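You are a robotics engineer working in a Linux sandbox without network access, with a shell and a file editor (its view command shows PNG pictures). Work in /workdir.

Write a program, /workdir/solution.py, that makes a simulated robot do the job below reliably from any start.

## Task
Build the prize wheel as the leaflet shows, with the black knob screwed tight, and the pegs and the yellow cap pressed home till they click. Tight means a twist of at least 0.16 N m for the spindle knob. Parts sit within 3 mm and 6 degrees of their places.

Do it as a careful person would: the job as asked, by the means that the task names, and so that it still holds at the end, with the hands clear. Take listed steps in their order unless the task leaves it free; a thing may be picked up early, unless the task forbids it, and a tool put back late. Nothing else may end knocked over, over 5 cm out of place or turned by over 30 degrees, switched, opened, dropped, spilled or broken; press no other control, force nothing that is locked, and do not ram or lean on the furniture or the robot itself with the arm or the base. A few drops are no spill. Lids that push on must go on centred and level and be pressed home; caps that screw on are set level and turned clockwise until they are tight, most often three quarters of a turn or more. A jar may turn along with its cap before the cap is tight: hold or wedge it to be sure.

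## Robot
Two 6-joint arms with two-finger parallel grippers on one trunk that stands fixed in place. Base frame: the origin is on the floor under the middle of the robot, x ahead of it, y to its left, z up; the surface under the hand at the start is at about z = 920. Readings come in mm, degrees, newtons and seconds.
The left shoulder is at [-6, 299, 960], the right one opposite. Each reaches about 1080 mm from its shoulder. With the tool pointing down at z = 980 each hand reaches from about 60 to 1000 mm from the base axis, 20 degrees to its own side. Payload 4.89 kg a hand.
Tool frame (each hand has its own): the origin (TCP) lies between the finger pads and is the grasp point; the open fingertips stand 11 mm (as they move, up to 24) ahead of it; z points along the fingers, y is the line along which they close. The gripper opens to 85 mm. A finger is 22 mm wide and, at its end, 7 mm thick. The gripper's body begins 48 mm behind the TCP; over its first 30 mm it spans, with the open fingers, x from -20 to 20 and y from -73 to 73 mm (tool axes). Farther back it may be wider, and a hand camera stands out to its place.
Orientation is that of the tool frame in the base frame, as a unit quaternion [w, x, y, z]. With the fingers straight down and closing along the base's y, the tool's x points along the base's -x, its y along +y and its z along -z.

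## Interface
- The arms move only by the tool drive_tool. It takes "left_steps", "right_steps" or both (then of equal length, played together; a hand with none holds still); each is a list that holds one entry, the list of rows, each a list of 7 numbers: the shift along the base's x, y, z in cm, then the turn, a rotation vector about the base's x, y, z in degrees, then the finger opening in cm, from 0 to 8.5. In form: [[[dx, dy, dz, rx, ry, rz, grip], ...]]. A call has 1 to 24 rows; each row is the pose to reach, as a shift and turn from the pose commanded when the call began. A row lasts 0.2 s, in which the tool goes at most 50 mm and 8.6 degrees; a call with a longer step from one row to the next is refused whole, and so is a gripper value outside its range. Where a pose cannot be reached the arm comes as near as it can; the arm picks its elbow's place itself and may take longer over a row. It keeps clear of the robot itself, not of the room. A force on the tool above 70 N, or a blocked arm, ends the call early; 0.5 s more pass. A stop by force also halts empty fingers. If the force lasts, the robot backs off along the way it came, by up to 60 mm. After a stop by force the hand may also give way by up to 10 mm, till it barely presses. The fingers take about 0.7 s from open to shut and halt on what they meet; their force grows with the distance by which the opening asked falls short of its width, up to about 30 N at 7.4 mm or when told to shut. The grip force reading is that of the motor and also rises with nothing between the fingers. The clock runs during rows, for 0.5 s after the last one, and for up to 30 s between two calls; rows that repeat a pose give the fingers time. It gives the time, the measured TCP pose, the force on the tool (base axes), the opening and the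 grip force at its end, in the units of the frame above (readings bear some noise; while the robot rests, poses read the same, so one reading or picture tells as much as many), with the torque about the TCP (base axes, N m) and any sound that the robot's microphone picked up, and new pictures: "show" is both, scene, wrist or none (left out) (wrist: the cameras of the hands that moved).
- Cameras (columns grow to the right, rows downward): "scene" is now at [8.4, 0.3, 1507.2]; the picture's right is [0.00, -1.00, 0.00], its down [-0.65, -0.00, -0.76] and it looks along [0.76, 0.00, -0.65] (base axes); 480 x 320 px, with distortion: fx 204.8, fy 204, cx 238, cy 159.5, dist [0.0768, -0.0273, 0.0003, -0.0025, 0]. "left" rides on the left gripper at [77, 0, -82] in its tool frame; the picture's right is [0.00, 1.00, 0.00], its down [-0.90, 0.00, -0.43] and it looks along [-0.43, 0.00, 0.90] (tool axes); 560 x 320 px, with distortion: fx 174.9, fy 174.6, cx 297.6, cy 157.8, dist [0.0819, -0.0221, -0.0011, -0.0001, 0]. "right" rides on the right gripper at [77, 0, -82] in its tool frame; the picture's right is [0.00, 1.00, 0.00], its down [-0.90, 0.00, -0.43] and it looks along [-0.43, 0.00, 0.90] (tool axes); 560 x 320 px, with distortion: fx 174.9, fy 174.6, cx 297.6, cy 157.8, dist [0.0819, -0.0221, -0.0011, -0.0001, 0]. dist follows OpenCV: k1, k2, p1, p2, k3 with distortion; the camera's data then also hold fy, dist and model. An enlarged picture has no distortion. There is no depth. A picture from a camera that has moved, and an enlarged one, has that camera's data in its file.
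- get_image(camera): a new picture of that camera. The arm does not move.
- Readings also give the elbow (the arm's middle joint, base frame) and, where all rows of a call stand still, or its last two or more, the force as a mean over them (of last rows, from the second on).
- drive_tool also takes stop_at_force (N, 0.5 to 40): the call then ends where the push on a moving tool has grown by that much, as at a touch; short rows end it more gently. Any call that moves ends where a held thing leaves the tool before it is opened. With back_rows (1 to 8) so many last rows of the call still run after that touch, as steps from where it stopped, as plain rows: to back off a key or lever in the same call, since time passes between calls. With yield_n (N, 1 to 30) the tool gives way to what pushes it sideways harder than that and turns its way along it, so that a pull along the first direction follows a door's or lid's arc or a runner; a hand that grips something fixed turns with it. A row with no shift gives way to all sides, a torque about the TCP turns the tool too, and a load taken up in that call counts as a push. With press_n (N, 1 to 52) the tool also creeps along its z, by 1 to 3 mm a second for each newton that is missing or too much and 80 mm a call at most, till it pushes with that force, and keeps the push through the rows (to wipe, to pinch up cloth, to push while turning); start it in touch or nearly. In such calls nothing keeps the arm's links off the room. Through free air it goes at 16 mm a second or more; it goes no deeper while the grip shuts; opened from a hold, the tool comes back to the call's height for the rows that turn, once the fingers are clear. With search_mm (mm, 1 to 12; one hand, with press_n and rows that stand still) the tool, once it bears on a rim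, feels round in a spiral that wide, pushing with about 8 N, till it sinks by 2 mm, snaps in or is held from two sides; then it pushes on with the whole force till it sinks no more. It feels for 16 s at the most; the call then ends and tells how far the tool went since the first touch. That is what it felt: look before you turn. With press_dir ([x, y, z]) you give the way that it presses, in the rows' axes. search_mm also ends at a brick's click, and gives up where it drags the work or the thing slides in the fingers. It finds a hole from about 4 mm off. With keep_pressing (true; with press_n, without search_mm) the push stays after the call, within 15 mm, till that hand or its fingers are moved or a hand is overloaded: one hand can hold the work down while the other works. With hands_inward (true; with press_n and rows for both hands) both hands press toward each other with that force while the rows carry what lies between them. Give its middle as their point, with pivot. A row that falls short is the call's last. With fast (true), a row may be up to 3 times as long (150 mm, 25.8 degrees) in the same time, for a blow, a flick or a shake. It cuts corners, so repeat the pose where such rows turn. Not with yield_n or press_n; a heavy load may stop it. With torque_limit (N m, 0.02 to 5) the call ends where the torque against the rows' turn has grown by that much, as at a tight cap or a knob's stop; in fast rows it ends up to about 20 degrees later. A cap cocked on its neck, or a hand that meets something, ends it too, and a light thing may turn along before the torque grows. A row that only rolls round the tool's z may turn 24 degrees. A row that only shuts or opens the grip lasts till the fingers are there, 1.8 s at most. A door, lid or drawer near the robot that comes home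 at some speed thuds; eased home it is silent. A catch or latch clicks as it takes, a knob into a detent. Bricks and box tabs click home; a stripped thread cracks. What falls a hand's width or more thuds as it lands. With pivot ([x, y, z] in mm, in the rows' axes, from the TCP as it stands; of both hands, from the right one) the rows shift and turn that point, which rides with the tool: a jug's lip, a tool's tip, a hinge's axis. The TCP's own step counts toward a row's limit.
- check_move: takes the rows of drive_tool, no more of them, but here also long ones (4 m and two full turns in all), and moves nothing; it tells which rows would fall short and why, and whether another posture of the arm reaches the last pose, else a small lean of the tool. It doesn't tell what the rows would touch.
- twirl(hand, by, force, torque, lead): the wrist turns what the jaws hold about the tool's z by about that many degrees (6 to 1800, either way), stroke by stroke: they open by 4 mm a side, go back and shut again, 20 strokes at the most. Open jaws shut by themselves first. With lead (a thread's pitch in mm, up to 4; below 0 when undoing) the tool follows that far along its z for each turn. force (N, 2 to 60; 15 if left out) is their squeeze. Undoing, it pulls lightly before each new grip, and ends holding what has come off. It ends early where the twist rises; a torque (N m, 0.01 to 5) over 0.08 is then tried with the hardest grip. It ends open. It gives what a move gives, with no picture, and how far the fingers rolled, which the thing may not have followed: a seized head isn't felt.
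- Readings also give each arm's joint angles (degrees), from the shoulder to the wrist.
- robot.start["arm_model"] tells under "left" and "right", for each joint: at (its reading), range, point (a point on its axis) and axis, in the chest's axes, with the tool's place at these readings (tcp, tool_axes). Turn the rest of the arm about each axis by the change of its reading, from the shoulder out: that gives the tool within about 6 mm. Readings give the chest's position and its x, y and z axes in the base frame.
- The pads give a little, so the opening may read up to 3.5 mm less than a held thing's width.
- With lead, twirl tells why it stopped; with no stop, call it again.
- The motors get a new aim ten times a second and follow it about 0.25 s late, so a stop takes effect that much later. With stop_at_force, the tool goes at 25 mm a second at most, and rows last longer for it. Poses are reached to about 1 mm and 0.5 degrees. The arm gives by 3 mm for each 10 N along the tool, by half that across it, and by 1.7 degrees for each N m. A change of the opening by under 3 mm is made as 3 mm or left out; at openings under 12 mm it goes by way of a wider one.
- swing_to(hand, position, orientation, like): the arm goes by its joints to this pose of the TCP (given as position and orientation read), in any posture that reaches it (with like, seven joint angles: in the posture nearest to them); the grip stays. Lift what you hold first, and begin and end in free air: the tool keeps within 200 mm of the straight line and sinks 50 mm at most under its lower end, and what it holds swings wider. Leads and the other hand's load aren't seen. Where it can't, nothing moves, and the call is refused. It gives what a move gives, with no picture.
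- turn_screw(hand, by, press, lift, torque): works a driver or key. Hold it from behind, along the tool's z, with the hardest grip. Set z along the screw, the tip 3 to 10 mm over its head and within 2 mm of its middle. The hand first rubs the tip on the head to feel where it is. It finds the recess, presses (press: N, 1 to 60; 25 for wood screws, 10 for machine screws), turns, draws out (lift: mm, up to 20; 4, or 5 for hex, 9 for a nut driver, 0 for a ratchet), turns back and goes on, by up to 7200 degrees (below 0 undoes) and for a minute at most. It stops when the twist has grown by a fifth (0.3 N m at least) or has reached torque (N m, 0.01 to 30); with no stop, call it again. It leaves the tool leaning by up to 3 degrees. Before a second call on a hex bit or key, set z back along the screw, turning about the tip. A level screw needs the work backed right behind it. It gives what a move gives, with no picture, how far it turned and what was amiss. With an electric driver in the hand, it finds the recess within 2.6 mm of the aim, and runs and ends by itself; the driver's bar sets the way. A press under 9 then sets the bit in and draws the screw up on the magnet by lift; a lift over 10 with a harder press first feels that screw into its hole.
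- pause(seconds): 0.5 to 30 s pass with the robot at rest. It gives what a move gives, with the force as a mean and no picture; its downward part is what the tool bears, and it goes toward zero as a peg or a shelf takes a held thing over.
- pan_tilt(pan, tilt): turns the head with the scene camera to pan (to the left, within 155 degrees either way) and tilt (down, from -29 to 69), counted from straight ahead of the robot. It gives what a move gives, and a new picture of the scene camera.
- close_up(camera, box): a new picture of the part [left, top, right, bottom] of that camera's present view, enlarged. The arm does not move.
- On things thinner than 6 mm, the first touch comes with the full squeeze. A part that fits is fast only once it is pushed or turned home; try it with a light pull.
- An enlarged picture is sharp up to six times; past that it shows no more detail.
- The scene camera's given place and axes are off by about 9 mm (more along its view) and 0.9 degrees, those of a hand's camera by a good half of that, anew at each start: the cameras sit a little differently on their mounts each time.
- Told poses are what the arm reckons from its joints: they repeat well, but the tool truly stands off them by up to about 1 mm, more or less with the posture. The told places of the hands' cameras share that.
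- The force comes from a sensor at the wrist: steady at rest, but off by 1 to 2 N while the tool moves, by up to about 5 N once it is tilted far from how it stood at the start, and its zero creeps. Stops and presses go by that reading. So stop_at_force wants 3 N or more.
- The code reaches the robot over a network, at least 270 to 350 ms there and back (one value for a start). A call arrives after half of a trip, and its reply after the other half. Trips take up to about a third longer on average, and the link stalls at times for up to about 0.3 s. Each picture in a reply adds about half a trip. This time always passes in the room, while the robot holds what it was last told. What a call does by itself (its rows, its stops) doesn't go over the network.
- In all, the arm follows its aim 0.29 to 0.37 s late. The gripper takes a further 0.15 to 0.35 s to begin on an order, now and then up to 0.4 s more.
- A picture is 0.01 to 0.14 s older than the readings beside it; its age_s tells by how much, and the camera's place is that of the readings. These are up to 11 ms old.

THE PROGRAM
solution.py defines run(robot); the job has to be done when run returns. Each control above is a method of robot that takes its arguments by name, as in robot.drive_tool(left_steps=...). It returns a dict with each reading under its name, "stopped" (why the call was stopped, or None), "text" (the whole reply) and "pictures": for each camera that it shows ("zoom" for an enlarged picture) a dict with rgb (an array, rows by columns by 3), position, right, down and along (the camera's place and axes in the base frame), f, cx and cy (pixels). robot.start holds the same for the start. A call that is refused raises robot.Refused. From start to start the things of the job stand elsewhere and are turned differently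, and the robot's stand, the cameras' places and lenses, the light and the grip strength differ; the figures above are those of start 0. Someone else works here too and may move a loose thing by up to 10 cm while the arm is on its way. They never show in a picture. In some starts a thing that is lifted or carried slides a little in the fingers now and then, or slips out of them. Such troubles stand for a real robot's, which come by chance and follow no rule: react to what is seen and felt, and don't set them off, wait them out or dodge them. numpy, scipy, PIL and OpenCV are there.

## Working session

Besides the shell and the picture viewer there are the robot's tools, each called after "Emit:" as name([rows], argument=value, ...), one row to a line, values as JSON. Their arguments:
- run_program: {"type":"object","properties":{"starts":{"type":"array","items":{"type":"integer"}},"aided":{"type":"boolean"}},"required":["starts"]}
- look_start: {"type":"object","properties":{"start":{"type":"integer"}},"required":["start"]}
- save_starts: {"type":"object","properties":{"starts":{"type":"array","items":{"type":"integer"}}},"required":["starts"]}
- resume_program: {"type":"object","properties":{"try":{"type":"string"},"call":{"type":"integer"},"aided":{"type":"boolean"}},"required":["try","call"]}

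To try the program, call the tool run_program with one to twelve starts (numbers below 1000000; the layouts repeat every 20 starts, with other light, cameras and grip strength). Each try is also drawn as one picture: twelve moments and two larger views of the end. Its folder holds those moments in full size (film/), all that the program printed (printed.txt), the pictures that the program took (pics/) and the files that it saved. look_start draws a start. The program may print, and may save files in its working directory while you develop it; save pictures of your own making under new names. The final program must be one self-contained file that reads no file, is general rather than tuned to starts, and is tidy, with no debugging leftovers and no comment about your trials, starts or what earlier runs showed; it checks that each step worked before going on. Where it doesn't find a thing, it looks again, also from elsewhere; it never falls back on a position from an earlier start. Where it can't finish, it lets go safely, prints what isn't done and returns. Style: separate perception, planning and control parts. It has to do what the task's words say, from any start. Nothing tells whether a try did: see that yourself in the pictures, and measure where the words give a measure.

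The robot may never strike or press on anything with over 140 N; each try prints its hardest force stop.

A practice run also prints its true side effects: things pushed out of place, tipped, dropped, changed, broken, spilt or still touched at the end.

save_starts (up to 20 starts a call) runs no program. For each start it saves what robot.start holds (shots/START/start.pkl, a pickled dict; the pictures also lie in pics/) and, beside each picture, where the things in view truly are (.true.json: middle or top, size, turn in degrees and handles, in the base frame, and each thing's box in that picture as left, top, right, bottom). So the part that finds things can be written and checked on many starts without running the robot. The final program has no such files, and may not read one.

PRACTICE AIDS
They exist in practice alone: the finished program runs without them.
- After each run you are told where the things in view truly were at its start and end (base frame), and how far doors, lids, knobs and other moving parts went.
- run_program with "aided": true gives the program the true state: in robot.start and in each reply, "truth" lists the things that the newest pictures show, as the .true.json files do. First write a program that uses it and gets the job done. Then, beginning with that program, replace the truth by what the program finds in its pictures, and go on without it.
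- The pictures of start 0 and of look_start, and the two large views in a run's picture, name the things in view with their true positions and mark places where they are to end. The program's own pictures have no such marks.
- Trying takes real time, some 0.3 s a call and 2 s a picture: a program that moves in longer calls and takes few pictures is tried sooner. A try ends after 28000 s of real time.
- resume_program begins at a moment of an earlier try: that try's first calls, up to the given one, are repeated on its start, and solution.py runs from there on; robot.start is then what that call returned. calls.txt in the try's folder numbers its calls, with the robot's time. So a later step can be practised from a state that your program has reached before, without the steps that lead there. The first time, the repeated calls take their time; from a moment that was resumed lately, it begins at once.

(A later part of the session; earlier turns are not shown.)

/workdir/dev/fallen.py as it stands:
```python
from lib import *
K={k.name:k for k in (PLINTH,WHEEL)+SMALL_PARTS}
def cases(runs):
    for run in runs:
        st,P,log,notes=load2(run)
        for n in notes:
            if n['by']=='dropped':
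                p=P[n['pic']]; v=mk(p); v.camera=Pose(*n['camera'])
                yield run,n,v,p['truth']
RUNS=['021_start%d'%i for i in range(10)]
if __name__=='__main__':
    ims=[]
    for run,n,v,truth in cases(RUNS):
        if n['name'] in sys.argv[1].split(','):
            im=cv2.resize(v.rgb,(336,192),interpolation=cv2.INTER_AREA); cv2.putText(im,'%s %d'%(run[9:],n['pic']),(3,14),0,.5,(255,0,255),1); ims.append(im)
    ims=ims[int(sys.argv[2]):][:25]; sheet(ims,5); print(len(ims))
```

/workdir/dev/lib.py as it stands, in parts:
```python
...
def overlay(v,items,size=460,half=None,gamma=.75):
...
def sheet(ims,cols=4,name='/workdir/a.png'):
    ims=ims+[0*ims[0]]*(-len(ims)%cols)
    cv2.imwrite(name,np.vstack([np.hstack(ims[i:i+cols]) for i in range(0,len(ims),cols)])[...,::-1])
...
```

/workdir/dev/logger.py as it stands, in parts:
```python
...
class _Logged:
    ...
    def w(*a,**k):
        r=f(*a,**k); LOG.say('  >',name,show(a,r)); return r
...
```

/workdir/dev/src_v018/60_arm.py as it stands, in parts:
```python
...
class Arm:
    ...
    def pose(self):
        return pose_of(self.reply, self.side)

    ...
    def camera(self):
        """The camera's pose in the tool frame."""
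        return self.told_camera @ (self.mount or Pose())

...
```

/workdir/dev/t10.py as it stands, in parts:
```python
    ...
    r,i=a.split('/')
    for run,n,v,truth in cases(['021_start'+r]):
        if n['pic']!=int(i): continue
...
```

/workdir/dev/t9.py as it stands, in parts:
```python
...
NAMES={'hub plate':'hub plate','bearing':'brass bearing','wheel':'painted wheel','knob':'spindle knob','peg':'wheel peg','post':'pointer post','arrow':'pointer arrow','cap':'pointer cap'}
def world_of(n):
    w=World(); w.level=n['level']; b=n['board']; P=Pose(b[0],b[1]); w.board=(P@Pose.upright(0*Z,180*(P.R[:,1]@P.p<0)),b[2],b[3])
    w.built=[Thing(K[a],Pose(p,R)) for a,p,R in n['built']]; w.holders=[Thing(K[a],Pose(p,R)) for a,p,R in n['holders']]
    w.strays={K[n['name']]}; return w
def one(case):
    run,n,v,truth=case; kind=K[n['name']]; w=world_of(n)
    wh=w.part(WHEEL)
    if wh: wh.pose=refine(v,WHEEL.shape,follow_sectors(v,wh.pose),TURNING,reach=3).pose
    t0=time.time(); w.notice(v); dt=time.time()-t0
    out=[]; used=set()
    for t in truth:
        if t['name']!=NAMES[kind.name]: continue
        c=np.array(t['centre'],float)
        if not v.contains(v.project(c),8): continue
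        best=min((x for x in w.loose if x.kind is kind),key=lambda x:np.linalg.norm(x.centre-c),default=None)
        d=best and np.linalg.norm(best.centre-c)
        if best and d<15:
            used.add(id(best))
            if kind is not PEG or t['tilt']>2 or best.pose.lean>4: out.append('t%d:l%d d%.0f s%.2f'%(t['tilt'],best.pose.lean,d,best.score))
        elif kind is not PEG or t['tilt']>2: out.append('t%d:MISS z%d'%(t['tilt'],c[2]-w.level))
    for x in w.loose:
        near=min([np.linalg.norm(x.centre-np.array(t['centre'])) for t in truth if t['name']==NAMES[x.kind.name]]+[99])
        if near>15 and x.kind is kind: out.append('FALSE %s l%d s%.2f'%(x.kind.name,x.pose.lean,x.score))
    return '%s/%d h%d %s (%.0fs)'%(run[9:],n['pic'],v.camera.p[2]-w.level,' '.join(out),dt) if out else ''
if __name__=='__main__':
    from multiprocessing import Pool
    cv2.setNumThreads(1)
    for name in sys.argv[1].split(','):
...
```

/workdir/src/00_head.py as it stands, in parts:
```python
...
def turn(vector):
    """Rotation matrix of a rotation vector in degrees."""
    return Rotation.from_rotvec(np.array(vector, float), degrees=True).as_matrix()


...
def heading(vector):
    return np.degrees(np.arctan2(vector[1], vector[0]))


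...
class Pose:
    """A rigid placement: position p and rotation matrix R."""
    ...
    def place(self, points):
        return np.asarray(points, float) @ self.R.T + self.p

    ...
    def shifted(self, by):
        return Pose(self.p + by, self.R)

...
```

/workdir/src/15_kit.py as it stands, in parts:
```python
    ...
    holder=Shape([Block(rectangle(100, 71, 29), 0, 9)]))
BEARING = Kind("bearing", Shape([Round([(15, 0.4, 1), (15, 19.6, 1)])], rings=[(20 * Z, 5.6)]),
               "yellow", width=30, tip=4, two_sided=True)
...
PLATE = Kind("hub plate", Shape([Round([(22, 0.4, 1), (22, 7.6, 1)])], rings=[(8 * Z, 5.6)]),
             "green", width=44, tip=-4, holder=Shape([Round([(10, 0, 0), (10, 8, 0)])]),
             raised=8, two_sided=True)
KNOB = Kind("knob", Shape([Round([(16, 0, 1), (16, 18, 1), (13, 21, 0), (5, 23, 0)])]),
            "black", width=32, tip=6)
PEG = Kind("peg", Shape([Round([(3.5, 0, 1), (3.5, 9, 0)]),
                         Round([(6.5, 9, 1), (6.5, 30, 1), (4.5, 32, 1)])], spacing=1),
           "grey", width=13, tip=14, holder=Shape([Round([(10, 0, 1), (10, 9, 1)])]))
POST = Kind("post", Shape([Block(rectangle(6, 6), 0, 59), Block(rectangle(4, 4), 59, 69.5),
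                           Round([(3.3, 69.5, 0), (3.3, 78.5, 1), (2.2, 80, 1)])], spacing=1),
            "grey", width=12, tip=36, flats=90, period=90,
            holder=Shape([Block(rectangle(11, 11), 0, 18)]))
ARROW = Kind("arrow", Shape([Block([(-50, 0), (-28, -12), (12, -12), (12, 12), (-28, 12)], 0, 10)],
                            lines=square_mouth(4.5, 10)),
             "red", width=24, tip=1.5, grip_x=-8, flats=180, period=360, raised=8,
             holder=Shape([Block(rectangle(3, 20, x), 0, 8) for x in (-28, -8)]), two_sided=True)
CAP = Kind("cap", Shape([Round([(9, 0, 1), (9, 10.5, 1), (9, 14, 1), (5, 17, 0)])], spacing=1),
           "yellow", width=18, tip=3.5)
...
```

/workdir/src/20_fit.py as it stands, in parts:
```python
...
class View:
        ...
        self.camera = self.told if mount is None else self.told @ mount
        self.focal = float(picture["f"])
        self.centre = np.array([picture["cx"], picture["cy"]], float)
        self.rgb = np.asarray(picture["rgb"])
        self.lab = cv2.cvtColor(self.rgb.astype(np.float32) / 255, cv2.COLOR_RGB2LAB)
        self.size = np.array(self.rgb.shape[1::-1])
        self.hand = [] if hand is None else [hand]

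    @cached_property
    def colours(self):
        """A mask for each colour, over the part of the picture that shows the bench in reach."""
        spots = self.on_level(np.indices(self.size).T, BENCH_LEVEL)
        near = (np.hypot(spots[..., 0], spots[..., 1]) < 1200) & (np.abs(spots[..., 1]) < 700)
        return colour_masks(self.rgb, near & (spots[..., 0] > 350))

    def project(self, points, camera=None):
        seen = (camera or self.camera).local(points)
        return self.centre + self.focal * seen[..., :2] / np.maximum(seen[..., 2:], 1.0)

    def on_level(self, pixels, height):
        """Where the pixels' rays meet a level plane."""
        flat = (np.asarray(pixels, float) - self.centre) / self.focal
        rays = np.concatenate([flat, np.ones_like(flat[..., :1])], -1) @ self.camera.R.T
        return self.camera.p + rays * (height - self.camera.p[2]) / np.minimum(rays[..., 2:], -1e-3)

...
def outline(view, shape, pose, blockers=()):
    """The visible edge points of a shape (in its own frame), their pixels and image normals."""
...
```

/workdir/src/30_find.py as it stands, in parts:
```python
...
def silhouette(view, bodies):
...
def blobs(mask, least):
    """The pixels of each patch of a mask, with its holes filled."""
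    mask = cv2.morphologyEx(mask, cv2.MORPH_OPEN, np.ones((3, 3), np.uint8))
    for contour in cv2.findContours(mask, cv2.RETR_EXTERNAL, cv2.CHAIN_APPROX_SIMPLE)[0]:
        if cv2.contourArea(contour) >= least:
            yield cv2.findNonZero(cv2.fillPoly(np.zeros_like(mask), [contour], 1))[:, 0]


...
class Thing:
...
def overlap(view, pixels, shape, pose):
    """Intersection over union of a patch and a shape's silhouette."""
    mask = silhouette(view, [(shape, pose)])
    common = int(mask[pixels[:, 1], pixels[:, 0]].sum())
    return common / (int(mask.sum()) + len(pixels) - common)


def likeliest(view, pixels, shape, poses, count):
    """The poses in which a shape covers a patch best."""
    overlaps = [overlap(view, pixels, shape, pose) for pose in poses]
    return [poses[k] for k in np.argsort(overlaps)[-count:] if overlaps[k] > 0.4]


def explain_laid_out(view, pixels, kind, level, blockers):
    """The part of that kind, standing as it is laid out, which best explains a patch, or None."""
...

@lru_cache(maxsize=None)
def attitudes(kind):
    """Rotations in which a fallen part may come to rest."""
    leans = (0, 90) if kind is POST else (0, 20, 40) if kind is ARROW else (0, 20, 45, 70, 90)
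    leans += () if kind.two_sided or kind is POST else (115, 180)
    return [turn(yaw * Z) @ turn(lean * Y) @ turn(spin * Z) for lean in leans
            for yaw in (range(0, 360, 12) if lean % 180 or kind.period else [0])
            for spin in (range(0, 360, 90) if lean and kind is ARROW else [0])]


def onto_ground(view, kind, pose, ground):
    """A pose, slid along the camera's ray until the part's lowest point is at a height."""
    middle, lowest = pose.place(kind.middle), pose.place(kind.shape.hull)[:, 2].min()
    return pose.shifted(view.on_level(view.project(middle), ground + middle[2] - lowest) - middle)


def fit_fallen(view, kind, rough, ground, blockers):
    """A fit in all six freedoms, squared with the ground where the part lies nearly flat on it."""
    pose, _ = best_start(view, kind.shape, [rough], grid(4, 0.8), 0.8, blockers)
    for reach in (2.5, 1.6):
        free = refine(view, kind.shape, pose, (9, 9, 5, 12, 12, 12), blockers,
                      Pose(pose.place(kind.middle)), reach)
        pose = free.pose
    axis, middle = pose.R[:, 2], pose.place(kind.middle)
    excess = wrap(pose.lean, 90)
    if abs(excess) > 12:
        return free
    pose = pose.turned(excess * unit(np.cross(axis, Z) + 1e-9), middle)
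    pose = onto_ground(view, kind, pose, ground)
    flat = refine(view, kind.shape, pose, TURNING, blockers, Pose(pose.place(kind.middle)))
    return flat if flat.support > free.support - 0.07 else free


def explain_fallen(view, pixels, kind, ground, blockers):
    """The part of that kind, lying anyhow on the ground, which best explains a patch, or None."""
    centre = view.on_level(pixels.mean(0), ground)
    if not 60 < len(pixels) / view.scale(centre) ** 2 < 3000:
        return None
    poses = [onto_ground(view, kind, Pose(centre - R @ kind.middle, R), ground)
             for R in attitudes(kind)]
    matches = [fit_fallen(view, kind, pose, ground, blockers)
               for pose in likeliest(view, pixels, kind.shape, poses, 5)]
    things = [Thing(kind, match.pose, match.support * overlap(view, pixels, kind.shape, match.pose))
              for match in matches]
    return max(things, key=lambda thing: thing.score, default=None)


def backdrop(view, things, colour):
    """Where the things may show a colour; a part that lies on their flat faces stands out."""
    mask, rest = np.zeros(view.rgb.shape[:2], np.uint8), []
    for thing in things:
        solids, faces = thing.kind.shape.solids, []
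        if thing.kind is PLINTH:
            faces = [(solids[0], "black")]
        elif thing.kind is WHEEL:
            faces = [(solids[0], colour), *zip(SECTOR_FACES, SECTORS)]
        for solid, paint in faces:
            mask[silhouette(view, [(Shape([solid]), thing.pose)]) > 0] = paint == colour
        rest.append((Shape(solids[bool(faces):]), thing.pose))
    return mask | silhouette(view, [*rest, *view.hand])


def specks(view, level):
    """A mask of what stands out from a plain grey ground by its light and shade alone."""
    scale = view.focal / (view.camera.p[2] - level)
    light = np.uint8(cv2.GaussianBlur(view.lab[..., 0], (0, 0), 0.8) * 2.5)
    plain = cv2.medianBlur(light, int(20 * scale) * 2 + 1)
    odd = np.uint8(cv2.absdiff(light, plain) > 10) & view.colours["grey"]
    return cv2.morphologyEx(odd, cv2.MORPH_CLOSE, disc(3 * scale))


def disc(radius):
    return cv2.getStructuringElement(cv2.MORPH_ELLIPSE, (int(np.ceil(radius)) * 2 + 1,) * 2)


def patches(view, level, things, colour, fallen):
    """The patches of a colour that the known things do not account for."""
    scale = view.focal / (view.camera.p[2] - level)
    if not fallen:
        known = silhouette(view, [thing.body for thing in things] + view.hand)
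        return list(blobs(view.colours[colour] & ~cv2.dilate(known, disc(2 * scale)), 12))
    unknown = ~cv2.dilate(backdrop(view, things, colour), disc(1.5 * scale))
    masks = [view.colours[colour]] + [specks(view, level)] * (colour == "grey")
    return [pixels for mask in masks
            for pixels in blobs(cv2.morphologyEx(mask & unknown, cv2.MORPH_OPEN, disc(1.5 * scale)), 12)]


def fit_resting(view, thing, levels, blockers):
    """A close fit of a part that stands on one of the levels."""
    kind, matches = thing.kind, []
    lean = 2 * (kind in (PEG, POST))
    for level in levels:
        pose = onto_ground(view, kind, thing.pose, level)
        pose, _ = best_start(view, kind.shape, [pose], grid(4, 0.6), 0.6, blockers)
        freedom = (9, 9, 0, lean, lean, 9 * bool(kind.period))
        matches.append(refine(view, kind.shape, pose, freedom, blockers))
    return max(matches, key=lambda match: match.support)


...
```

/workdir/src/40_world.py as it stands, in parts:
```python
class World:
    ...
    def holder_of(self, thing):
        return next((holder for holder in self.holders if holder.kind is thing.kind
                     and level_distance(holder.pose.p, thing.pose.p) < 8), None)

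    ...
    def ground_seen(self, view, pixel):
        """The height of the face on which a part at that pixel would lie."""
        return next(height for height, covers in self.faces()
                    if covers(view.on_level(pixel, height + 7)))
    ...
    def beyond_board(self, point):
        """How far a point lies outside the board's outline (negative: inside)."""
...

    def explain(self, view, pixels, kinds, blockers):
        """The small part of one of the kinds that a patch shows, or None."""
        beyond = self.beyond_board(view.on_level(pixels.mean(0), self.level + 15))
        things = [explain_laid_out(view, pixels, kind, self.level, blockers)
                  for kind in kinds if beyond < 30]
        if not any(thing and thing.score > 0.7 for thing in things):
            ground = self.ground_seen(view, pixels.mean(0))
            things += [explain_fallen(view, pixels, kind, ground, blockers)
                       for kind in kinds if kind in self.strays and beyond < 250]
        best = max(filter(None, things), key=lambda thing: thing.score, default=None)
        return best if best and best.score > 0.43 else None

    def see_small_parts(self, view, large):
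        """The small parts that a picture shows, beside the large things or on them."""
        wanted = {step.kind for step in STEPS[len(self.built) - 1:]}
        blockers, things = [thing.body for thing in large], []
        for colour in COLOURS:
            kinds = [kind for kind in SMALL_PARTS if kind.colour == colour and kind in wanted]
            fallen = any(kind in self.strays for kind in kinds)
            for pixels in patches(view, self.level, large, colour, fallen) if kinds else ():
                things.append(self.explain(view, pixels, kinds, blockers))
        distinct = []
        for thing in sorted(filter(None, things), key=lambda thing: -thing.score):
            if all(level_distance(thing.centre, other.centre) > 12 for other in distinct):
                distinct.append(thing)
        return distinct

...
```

View /workdir/a.png

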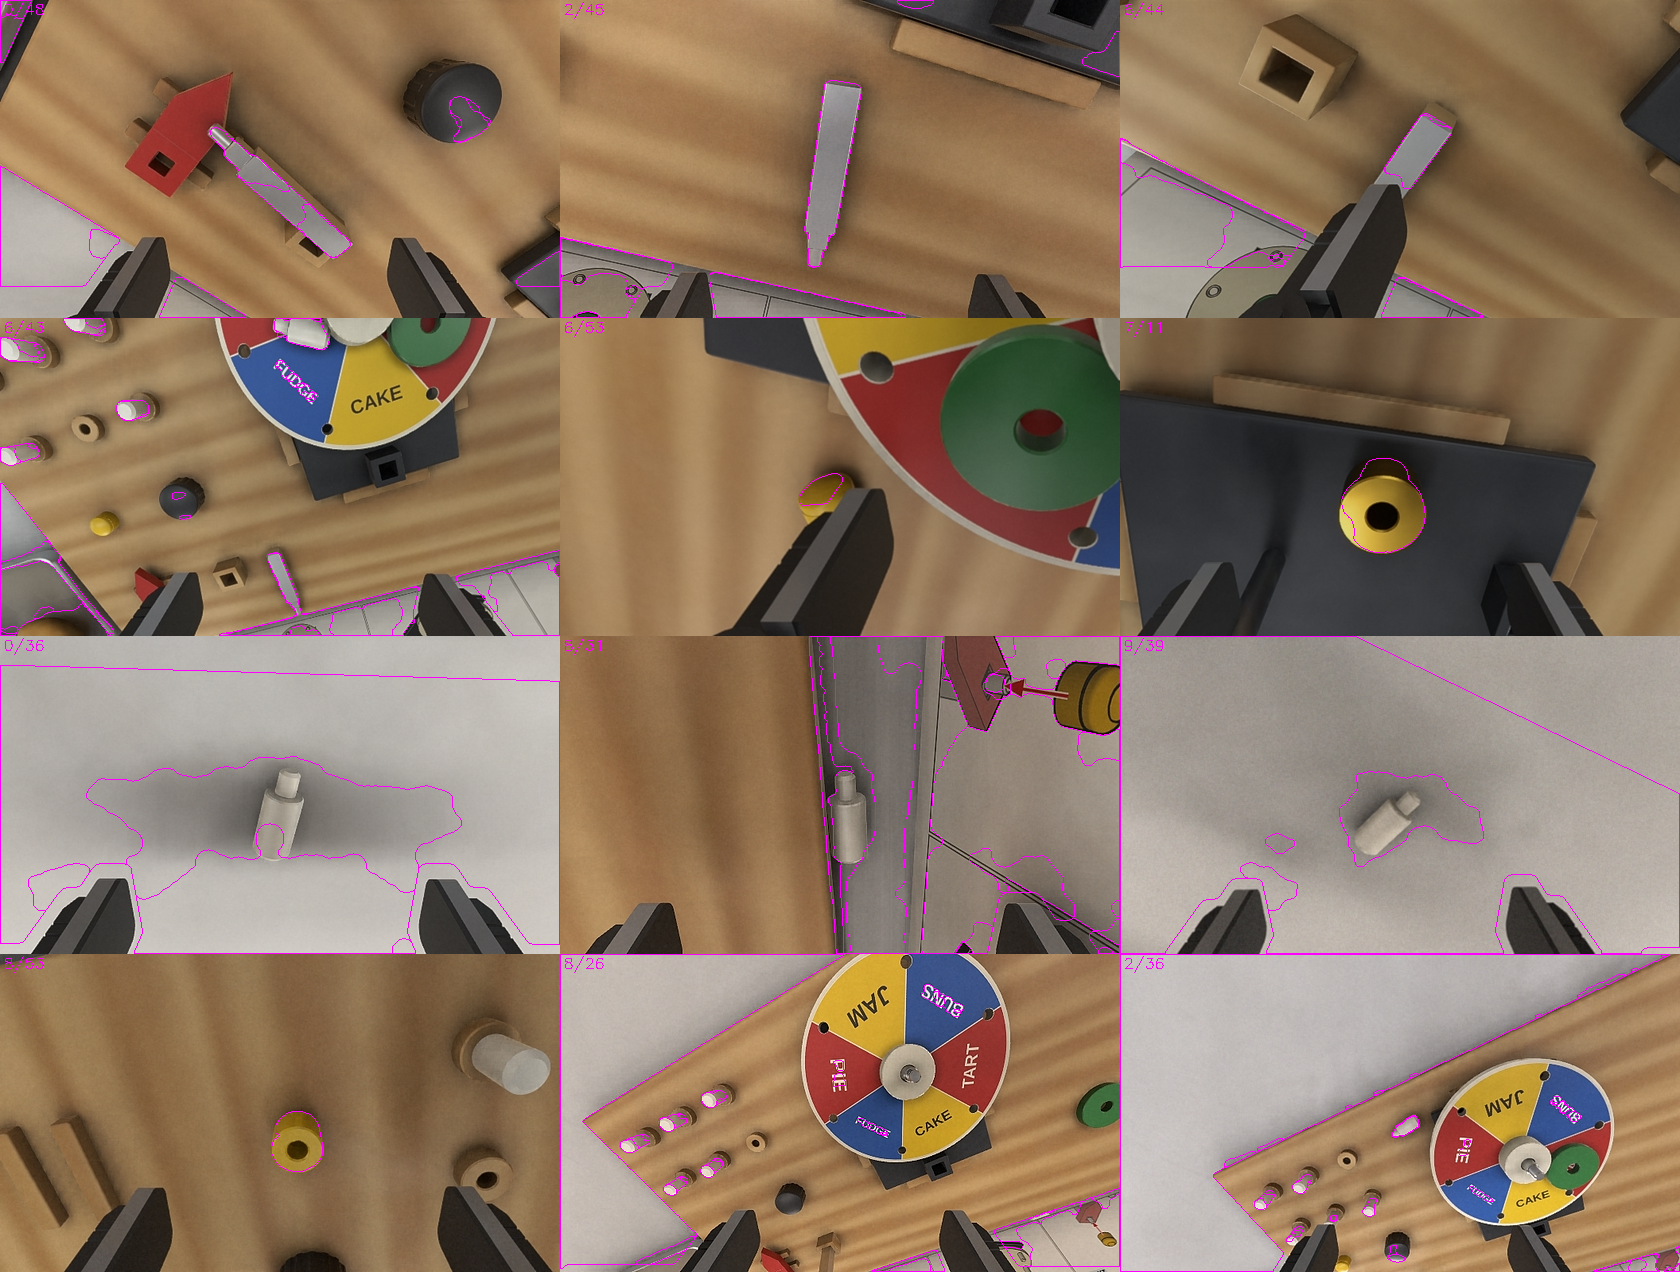

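```bash
cd /workdir/dev && cat > t11.py <<'E'
from t9 import *
ims=[]
for a in sys.argv[1:]:
    r,i=a.split('/')
    for run,n,v,truth in cases(['021_start'+r]):
        if n['pic']!=int(i): continue
        kind=K[n['name']]; w=world_of(n); bl=[t.body for t in w.built]
        tr=min((t for t in truth if t['name']==NAMES[kind.name]),key=lambda t:np.linalg.norm(v.project(np.array(t['centre'],float))-v.size/2))
        c=np.array(tr['centre'],float); u=v.project(c)
        px=min(patches(v,w.level,w.built,kind.colour,True),key=lambda p:np.linalg.norm(p.mean(0)-u))
        g=w.ground_seen(v,px.mean(0)); centre=v.on_level(px.mean(0),g)
        poses=[onto_ground(v,kind,Pose(centre-R@kind.middle,R),g) for R in attitudes(kind)]
        print(a,kind.name,'tilt',tr['tilt'],'ground',round(g-w.level),'z',round(c[2]-w.level))
        res=[]
        for p in likeliest(v,px,kind.shape,poses,5):
            m=fit_fallen(v,kind,p,g,bl); o=overlap(v,px,kind.shape,m.pose)
            print('   start l%d h%d iou%.2f -> l%d h%d sup %.2f iou %.2f d'%(p.lean,heading(p.R[:,2]),overlap(v,px,kind.shape,p),m.pose.lean,heading(m.pose.R[:,2]),m.support,o),(m.pose.place(kind.middle)-c).round())
            res.append((m.support*o,m.pose))
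        if res: ims.append(overlay(v,[(kind.shape,max(res,key=lambda r:r[0])[1])],size=300))
sheet(ims,5)
E
python t11.py 2/45 0/48 7/11 8/53 9/52
```

```text
2/45 post tilt 90 ground 0 z 7
   start l0 h0 iou0.54 -> l2 h-137 sup 0.43 iou 0.51 d [-19.  -3.  33.]
   start l89 h0 iou0.57 -> l89 h7 sup 0.35 iou 0.60 d [-13.  -2.  -1.]
   start l89 h180 iou0.63 -> l90 h-172 sup 0.43 iou 0.78 d [-9. -1. -1.]
   start l89 h12 iou0.67 -> l90 h7 sup 0.42 iou 0.74 d [-9. -1. -1.]
   start l89 h-167 iou0.72 -> l90 h-167 sup 0.32 iou 0.73 d [-4.  0. -1.]
0/48 post tilt 93 ground 0 z 23
   start l89 h72 iou0.46 -> l89 h72 sup 0.30 iou 0.48 d [ 10.   9. -15.]
   start l89 h96 iou0.54 -> l89 h94 sup 0.45 iou 0.50 d [ 10.   7. -15.]
   start l89 h-84 iou0.54 -> l109 h-76 sup 0.32 iou 0.54 d [  8.   5. -19.]
   start l89 h84 iou0.69 -> l83 h88 sup 0.50 iou 0.61 d [  6.  14. -17.]
   start l89 h-96 iou0.81 -> l75 h-100 sup 0.54 iou 0.71 d [-1.  7.  2.]
7/11 bearing tilt 0 ground 12 z 23
   start l70 h-156 iou0.84 -> l76 h-159 sup 0.27 iou 0.66 d [-3.  4. 14.]
   start l89 h-131 iou0.85 -> l98 h-125 sup 0.42 iou 0.80 d [ 0. -2. -3.]
   start l89 h-144 iou0.85 -> l89 h-145 sup 0.27 iou 0.85 d [4. 1. 4.]
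   start l89 h48 iou0.85 -> l90 h47 sup 0.25 iou 0.85 d [2. 0. 4.]
   start l89 h36 iou0.87 -> l90 h34 sup 0.25 iou 0.84 d [4. 1. 4.]
8/53 cap tilt 180 ground 0 z 7
   start l89 h84 iou0.86 -> l89 h86 sup 0.43 iou 0.88 d [1. 2. 2.]
   start l180 h0 iou0.87 -> l179 h-6 sup 0.86 iou 0.93 d [ 1. -1.  1.]
   start l45 h-96 iou0.91 -> l30 h-93 sup 0.85 iou 0.81 d [1. 1. 4.]
   start l45 h-108 iou0.91 -> l30 h-108 sup 0.83 iou 0.81 d [1. 1. 5.]
   start l0 h0 iou0.94 -> l0 h-5 sup 0.85 iou 0.96 d [1. 1. 1.]
9/52 cap tilt 87 ground 0 z 9
   start l20 h-167 iou0.91 -> l21 h-167 sup 0.85 iou 0.91 d [-2. -2.  8.]
   start l20 h-131 iou0.92 -> l22 h-148 sup 0.95 iou 0.86 d [-1. -0.  3.]
   start l19 h156 iou0.92 -> l19 h-165 sup 0.85 iou 0.90 d [-3. -2.  8.]
   start l19 h168 iou0.93 -> l15 h-156 sup 0.88 iou 0.91 d [-3. -2.  8.]
   start l20 h180 iou0.94 -> l18 h-164 sup 0.91 iou 0.91 d [-2. -2.  6.]
```

View /workdir/a.png

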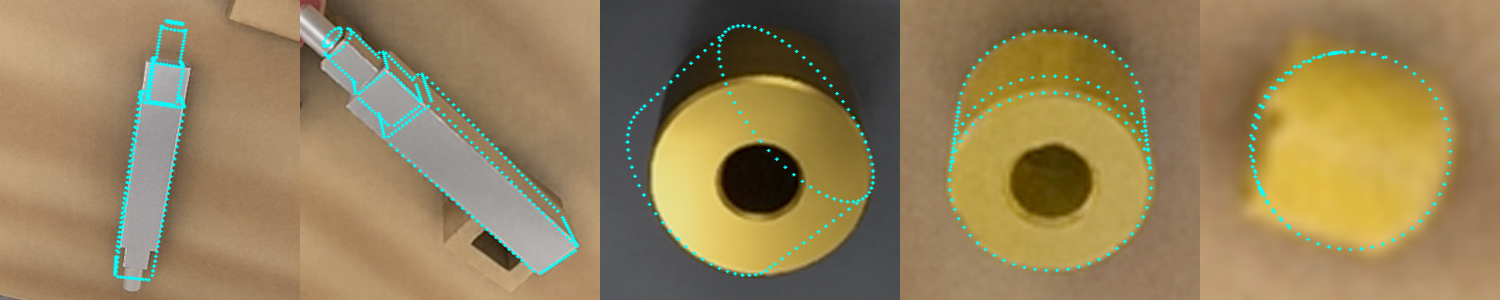

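```bash
cd /workdir && python - <<'E'
def sub(f,a,b,n=1):
    s=open(f).read(); assert a in s,(f,a); open(f,'w').write(s.replace(a,b,n))
f='src/30_find.py'
s=open(f).read()
a=s.index('@lru_cache(maxsize=None)\ndef attitudes'); b=s.index('def onto_ground')
s=s[:a]+'''@lru_cache(maxsize=None)
def attitudes(kind):
    """Rotations in which a fallen part may come to rest, in groups of those that lean alike."""
    leans = {ARROW: (0, 20, 40), PLATE: (0, 20, 45), BEARING: (0, 25, 90), PEG: (0, 60, 90, 112),
             POST: (0, 75, 90)}.get(kind, (0, 25, 90, 180))
    return [[turn(yaw * Z) @ turn(lean * Y) @ turn(spin * Z)
             for yaw in (range(0, 360, 10) if lean % 180 or kind.period else [0])
             for spin in (range(0, 360, 90) if lean and kind is ARROW else [0])] for lean in leans]


'''+s[b:]
a=s.index('def explain_fallen'); b=s.index('def backdrop')
s=s[:a]+'''def onto_patch(view, pixels, kind, R, ground):
    """The pose with that rotation in which a part on the ground is centred on a patch."""
    centre = view.on_level(pixels.mean(0), ground)
    pose = onto_ground(view, kind, Pose(centre - R @ kind.middle, R), ground)
    area = cv2.moments(silhouette(view, [(kind.shape, pose)]))
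    seen = np.array([area["m10"], area["m01"]]) / max(area["m00"], 1)
    height = pose.place(kind.middle)[2]
    return pose.shifted(view.on_level(pixels.mean(0), height) - view.on_level(seen, height))


def edges_explained(view, pixels, shape, pose):
    """The share of the edges within a patch that lie on a shape's outline."""
    marks = np.ones(view.rgb.shape[:2], np.uint8)
    spots = np.int32(outline(view, shape, pose)[1].round())
    marks[spots[:, 1], spots[:, 0]] = 0
    near = cv2.distanceTransform(marks, cv2.DIST_L2, 3) < 1 + view.scale(pose.p)
    weights = np.clip(view.slope[pixels[:, 1], pixels[:, 0]] - 1.0, 0, 3)
    return float(weights @ near[pixels[:, 1], pixels[:, 0]] / (weights.sum() + 1))


def explain_fallen(view, pixels, kind, ground, blockers):
    """The part of that kind, lying anyhow on the ground, which best explains a patch, or None."""
    area = len(pixels) / view.scale(view.on_level(pixels.mean(0), ground)) ** 2
    if not 0.25 < area / (kind.width * max(kind.height, kind.width)) < 4:
        return None
    things = []
    for group in attitudes(kind):
        poses = [onto_patch(view, pixels, kind, R, ground) for R in group]
        for pose in likeliest(view, pixels, kind.shape, poses, 3):
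            match = fit_fallen(view, kind, pose, ground, blockers)
            likeness = (overlap(view, pixels, kind.shape, match.pose)
                        + edges_explained(view, pixels, kind.shape, match.pose)) / 2
            things.append(Thing(kind, match.pose, match.support * likeness))
    return max(things, key=lambda thing: thing.score, default=None)


'''+s[b:]
a=s.index('def specks'); b=s.index('def fit_resting')
s=s[:a]+'''def disc(radius):
    return cv2.getStructuringElement(cv2.MORPH_ELLIPSE, (int(np.ceil(radius)) * 2 + 1,) * 2)


def patches(view, level, things, colour, fallen):
    """The patches of a colour that the known things do not account for."""
    scale = view.focal / (view.camera.p[2] - level)
    if not fallen:
        known = silhouette(view, [thing.body for thing in things] + view.hand)
        return list(blobs(view.colours[colour] & ~cv2.dilate(known, disc(2 * scale)), 12))
    mask = view.colours[colour] & ~cv2.dilate(backdrop(view, things, colour), disc(1.5 * scale))
    mask = cv2.morphologyEx(mask, cv2.MORPH_OPEN, disc(1.5 * scale))
    found = list(blobs(mask, 12))
    if colour == "grey":    # on a grey ground a grey part shows by its outline alone
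        edges = np.uint8(view.slope > 1.0) & cv2.erode(mask, disc(4 * scale))
        found += blobs(cv2.morphologyEx(edges, cv2.MORPH_CLOSE, disc(7 * scale)), 12)
    return found


'''+s[b:]
open(f,'w').write(s)
sub('src/20_fit.py','''    def project(self''','''    @cached_property
    def slope(self):
        """How sharply the picture changes at each pixel."""
        smooth = cv2.GaussianBlur(self.lab, (0, 0), 1.0)
        return np.linalg.norm(np.dstack(np.gradient(smooth, axis=(0, 1))), axis=-1)

    def project(self''')
f='src/15_kit.py'
sub(f,"rings=[(20 * Z, 5.6)]","rings=[(0 * Z, 5.6), (20 * Z, 5.6)]")
sub(f,"(13, 21, 0), (5, 23, 0)])]),","(13, 21, 0), (5, 23, 0)])], rings=[(0 * Z, 4.2)]),")
sub(f,"(5, 17, 0)])], spacing=1),","(5, 17, 0)])], rings=[(0 * Z, 3.7)], spacing=1),")
f='src/40_world.py'
s=open(f).read()
a=s.index('    def explain('); b=s.index('    def see_small_parts')
s=s[:a]+'''    def explain(self, view, pixels, kinds, blockers):
        """The small part of one of the kinds that a patch shows, or None."""
        beyond = self.beyond_board(view.on_level(pixels.mean(0), self.level + 15))
        things = [explain_laid_out(view, pixels, kind, self.level, blockers)
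                  for kind in kinds if beyond < 30]
        things = [thing for thing in things if thing and thing.score > 0.43
                  and (thing.kind not in self.strays or self.holder_of(thing))]
        if not things and beyond < 250:
            ground = self.ground_seen(view, pixels.mean(0))
            things = [explain_fallen(view, pixels, kind, ground, blockers)
                      for kind in kinds if kind in self.strays]
            things = [thing for thing in things if thing and thing.score > 0.35]
        return max(things, key=lambda thing: thing.score, default=None)

'''+s[b:]
open(f,'w').write(s)
sub('dev/t9.py',"Pool(6)","Pool(2)")
sub('dev/t9.py',"(%.0fs)'%(run[9:],n['pic'],v.camera.p[2]-w.level,' '.join(out),dt) if out else ''","'%(run[9:],n['pic'],'F' if v.camera.p[2]-w.level>200 else '',' '.join(out)) if out else ''")
sub('dev/t9.py',"%s/%d h%d %s ","%s/%d%s %s")
sub('dev/t9.py',"out.append('FALSE %s l%d s%.2f'%(x.kind.name,x.pose.lean,x.score))","out.append('X%.2f'%x.score)")
sub('dev/t9.py',"'t%d:l%d d%.0f s%.2f'","'%d:%d d%.0f %.2f'")
E
cd dev && time OMP_NUM_THREADS=1 python t9.py "bearing,hub plate,knob,arrow,cap,post,peg"
```

```text
bearing : 1/10F 0:0 d2 0.80 | 1/11 0:0 d2 0.87 | 4/10F 180:5 d9 0.76 | 4/11 180:0 d2 0.78 | 5/10F 0:0 d2 0.76 | 5/11 0:0 d2 0.79 | 7/10F 0:7 d9 0.75 | 7/11 0:0 d2 0.78
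hub plate : 0/18F 0:0 d2 0.79 | 0/19 0:0 d3 0.83 | 1/17F 4:8 d2 0.52 | 1/18 4:4 d2 0.86 | 2/18F 0:0 d3 0.75 | 2/19 0:0 d3 0.74 | 3/18F 0:0 d2 0.80 | 3/19 0:0 d2 0.88 | 4/17F 166:15 d4 0.68 | 4/18 166:16 d2 0.85 | 5/17F 0:0 d2 0.79 | 5/18 0:0 d2 0.81 | 6/18F 0:0 d1 0.74 | 6/19 0:0 d1 0.76 | 7/17F 0:0 d1 0.77 | 7/18 0:0 d1 0.85 | 8/18F 0:0 d1 0.84 | 8/19 0:0 d1 0.90 | 9/18F 0:0 d1 0.82 | 9/19 0:0 d1 0.87
knob : 0/27F 0:5 d1 0.66 | 0/28 0:2 d3 0.79 | 2/28F 0:175 d9 0.57 | 2/29 0:177 d5 0.60 | 3/28F 0:0 d1 0.55 | 3/29 0:0 d1 0.74 | 5/21F 0:0 d1 0.53 | 5/22 0:175 d7 0.70 | 6/28F 0:5 d5 0.67 | 6/29 0:0 d1 0.68 | 8/22F 0:5 d2 0.58 | 8/23 0:0 d1 0.75 | 9/27F 0:5 d2 0.64 | 9/28 0:0 d1 0.55
arrow : 0/51F 39:37 d9 0.82 | 0/52 39:37 d7 0.91 | 2/49F 0:0 d2 0.83 | 2/50 0:5 d4 0.77 | 3/50F 0:9 d4 0.85 | 3/51 0:0 d2 0.87 | 6/48F t0:MISS z4 X0.82 | 6/49 0:1 d4 0.87 | 8/48F 0:0 d3 0.73 | 8/49 0:0 d3 0.79 | 9/48F 160:17 d7 0.81 | 9/49 160:20 d2 0.92
cap : 0/55F 0:0 d2 0.77 | 0/56 0:0 d2 0.78 | 2/53F 0:18 d2 0.72 | 2/54 0:0 d1 0.74 | 3/56F 0:14 d3 0.83 | 3/57 0:0 d0 0.76 | 6/52F 87:39 d3 0.61 | 6/53 t87:MISS z8 | 8/52F 180:179 d2 0.84 | 8/53 180:180 d2 0.83 | 9/52F 87:19 d4 0.76 | 9/53 87:86 d1 0.72
post : 0/47F 93:95 d2 0.76 X0.42 | 0/48 93:95 d3 0.72 X0.59 | 2/44F 90:89 d2 0.88 | 2/45 90:89 d4 0.83 X0.45 X0.36 | 3/46F t0:MISS z40 X0.47 | 3/47 t0:MISS z40 X0.50 X0.36 | 6/43F t90:MISS z6 | 6/44 90:76 d7 0.37 X0.41 | 8/44F 90:98 d9 0.88 | 8/45 90:99 d11 0.66 | 9/44F t90:MISS z5 X0.83 | 9/45 90:90 d1 0.63
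peg : 0/31F 91:57 d7 0.57 X0.78 | 0/32 91:89 d2 0.61 | 0/35F X0.73 X0.49 | 0/36 90:90 d2 0.55 | 0/37 91:90 d2 0.75 | 0/40F 90:90 d2 0.65 | 0/41 90:90 d1 0.49 | 0/42 91:90 d2 0.62 | 0/43 90:89 d2 0.74 | 2/33F X0.49 | 2/36F 90:61 d2 0.70 X0.56 X0.40 | 2/37 90:85 d2 0.67 | 2/40F 90:86 d9 0.84 | 2/41 90:89 d2 0.76 | 3/32F X0.37 | 3/36F 58:55 d4 0.73 | 3/37 58:55 d2 0.79 | 3/38 t180:MISS z-3 | 3/41F 58:62 d4 0.81 | 3/42 58:55 d2 0.72 | 5/25F 90:89 d11 0.75 X0.36 | 5/26 90:106 d6 0.74 X0.44 | 5/29F 90:109 d7 0.76 t90:MISS z7 X0.40 | 5/30 90:109 d8 0.74 | 5/31 90:90 d2 0.74 | 5/34F 90:94 d6 0.86 90:90 d2 0.75 X0.56 X0.36 | 5/35 90:89 d2 0.75 | 5/36 90:105 d4 0.72 X0.66 X0.59 | 5/37 90:90 d2 0.72 90:90 d1 0.74 X0.46 | 6/33F X0.50 X0.49 X0.44 | 6/39F 90:89 d1 0.63 X0.58 X0.50 X0.50 X0.35 | 6/40 90:76 d2 0.57 | 8/26F t89:MISS z-10 X0.74 X0.46 | 8/27 t90:MISS z-12 X0.59 X0.51 X0.50 | 8/30F t90:MISS z-12 X0.36 | 8/31 t90:MISS z-12 | 8/34F 90:90 d1 0.81 | 8/35 t90:MISS z-12 X0.59 X0.48 X0.46 | 8/36 90:89 d2 0.72 | 9/34F t90:MISS z-13 | 9/35 t90:MISS z-13 | 9/38F 90:72 d6 0.72 | 9/39 t90:MISS z-13 | 9/40 90:90 d0 0.73
real	4m4.169s
user	7m7.174s
sys	0m1.637s
```

```bash
cd /workdir && python - <<'E'
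def sub(f,a,b,n=1):
    s=open(f).read(); assert a in s,(f,a); open(f,'w').write(s.replace(a,b,n))
f='src/30_find.py'
sub(f,'''    if abs(excess) > 12:
        return free
''','''    free.support -= 0.12    # a part seldom comes to rest aslant
    if abs(excess) > 22:
        return free
''')
sub(f,"    return flat if flat.support > free.support - 0.07 else free","    return max(flat, free, key=lambda match: match.support)")
sub(f,'''            things.append(Thing(kind, match.pose, match.support * likeness))''','''            odds = 0.8 if kind is KNOB and match.pose.lean > 135 else 1.0
            things.append(Thing(kind, match.pose, match.support * likeness * odds))''')
sub('dev/t9.py',"out.append('X%.2f'%x.score)","out.append('X%.2f'%x.score); FALSE.append(overlay(v,[x.body],size=150,half=30*v.scale(x.centre))) if x.score>.4 else 0")
sub('dev/t9.py',"    out=[]; used=set()","    out=[]; used=set(); FALSE=[]")
sub('dev/t9.py',"if out else ''","if out else '',FALSE")
sub('dev/t9.py',"""        with Pool(2) as p: print(name,':',' | '.join(filter(None,p.map(one,cs))))""","""        with Pool(2) as p: rs=p.map(one,cs)
        print(name,':',' | '.join(r[0] for r in rs if r[0])); F+=sum((r[1] for r in rs),[])
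    if F: sheet(F,10)""")
sub('dev/t9.py',"    cv2.setNumThreads(1)","    cv2.setNumThreads(1); F=[]")
E
cd dev && time OMP_NUM_THREADS=1 python t9.py "knob,post,peg"
```

```text
knob : 0/27F 0:0 d2 0.53 | 0/28 0:0 d3 0.67 | 2/28F 0:0 d1 0.53 | 2/29 0:0 d1 0.56 | 3/28F 0:0 d1 0.57 | 3/29 0:0 d1 0.74 | 5/21F 0:0 d1 0.53 | 5/22 0:0 d1 0.62 | 6/28F 0:0 d1 0.53 | 6/29 0:0 d1 0.68 | 8/22F 0:0 d1 0.46 | 8/23 0:0 d1 0.75 | 9/27F 0:0 d1 0.52 | 9/28 0:0 d1 0.55
post : 0/47F t93:MISS z22 X0.76 X0.42 | 0/48 93:95 d3 0.62 X0.54 | 2/44F 90:89 d2 0.88 | 2/45 90:89 d4 0.71 X0.36 X0.35 | 3/46F t0:MISS z40 X0.39 | 3/47 t0:MISS z40 X0.41 | 6/43F t90:MISS z6 | 6/44 90:90 d2 0.54 X0.38 | 8/44F 90:98 d9 0.77 | 8/45 90:89 d1 0.62 | 9/44F 90:90 d3 0.72 | 9/45 90:90 d1 0.63
peg : 0/31F 91:57 d7 0.48 X0.78 | 0/32 91:89 d2 0.61 | 0/35F X0.73 X0.42 | 0/36 90:90 d2 0.55 | 0/37 91:90 d2 0.75 | 0/40F 90:90 d2 0.65 | 0/41 90:90 d1 0.49 | 0/42 91:90 d2 0.62 | 0/43 90:89 d2 0.74 | 2/33F X0.49 | 2/36F 90:89 d2 0.66 | 2/37 90:90 d2 0.61 | 2/40F 90:90 d2 0.74 | 2/41 90:89 d2 0.76 | 3/32F X0.37 | 3/36F 58:55 d4 0.63 | 3/37 58:55 d2 0.69 | 3/38 t180:MISS z-3 | 3/41F 58:62 d4 0.71 | 3/42 58:55 d2 0.63 | 5/25F 90:90 d3 0.67 | 5/26 90:89 d1 0.69 | 5/29F 90:109 d7 0.66 t90:MISS z7 | 5/30 90:90 d2 0.74 | 5/31 90:90 d2 0.74 | 5/34F 90:90 d2 0.81 90:90 d2 0.75 X0.47 | 5/35 90:89 d2 0.75 | 5/36 90:90 d2 0.71 X0.62 X0.49 | 5/37 90:90 d2 0.72 90:90 d2 0.74 X0.37 | 6/33F X0.50 X0.45 X0.36 | 6/39F 90:89 d1 0.63 X0.50 X0.48 X0.46 | 6/40 90:90 d0 0.53 | 8/26F t89:MISS z-10 X0.64 X0.39 | 8/27 t90:MISS z-12 X0.58 X0.50 X0.40 | 8/30F t90:MISS z-12 | 8/31 t90:MISS z-12 | 8/34F 90:90 d1 0.81 | 8/35 t90:MISS z-12 X0.49 X0.40 X0.37 | 8/36 90:90 d2 0.72 | 9/34F t90:MISS z-13 | 9/35 t90:MISS z-13 | 9/38F 90:90 d1 0.72 | 9/39 t90:MISS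 z-13 | 9/40 90:90 d0 0.73
real	3m13.875s
user	5m46.602s
sys	0m0.973s
```

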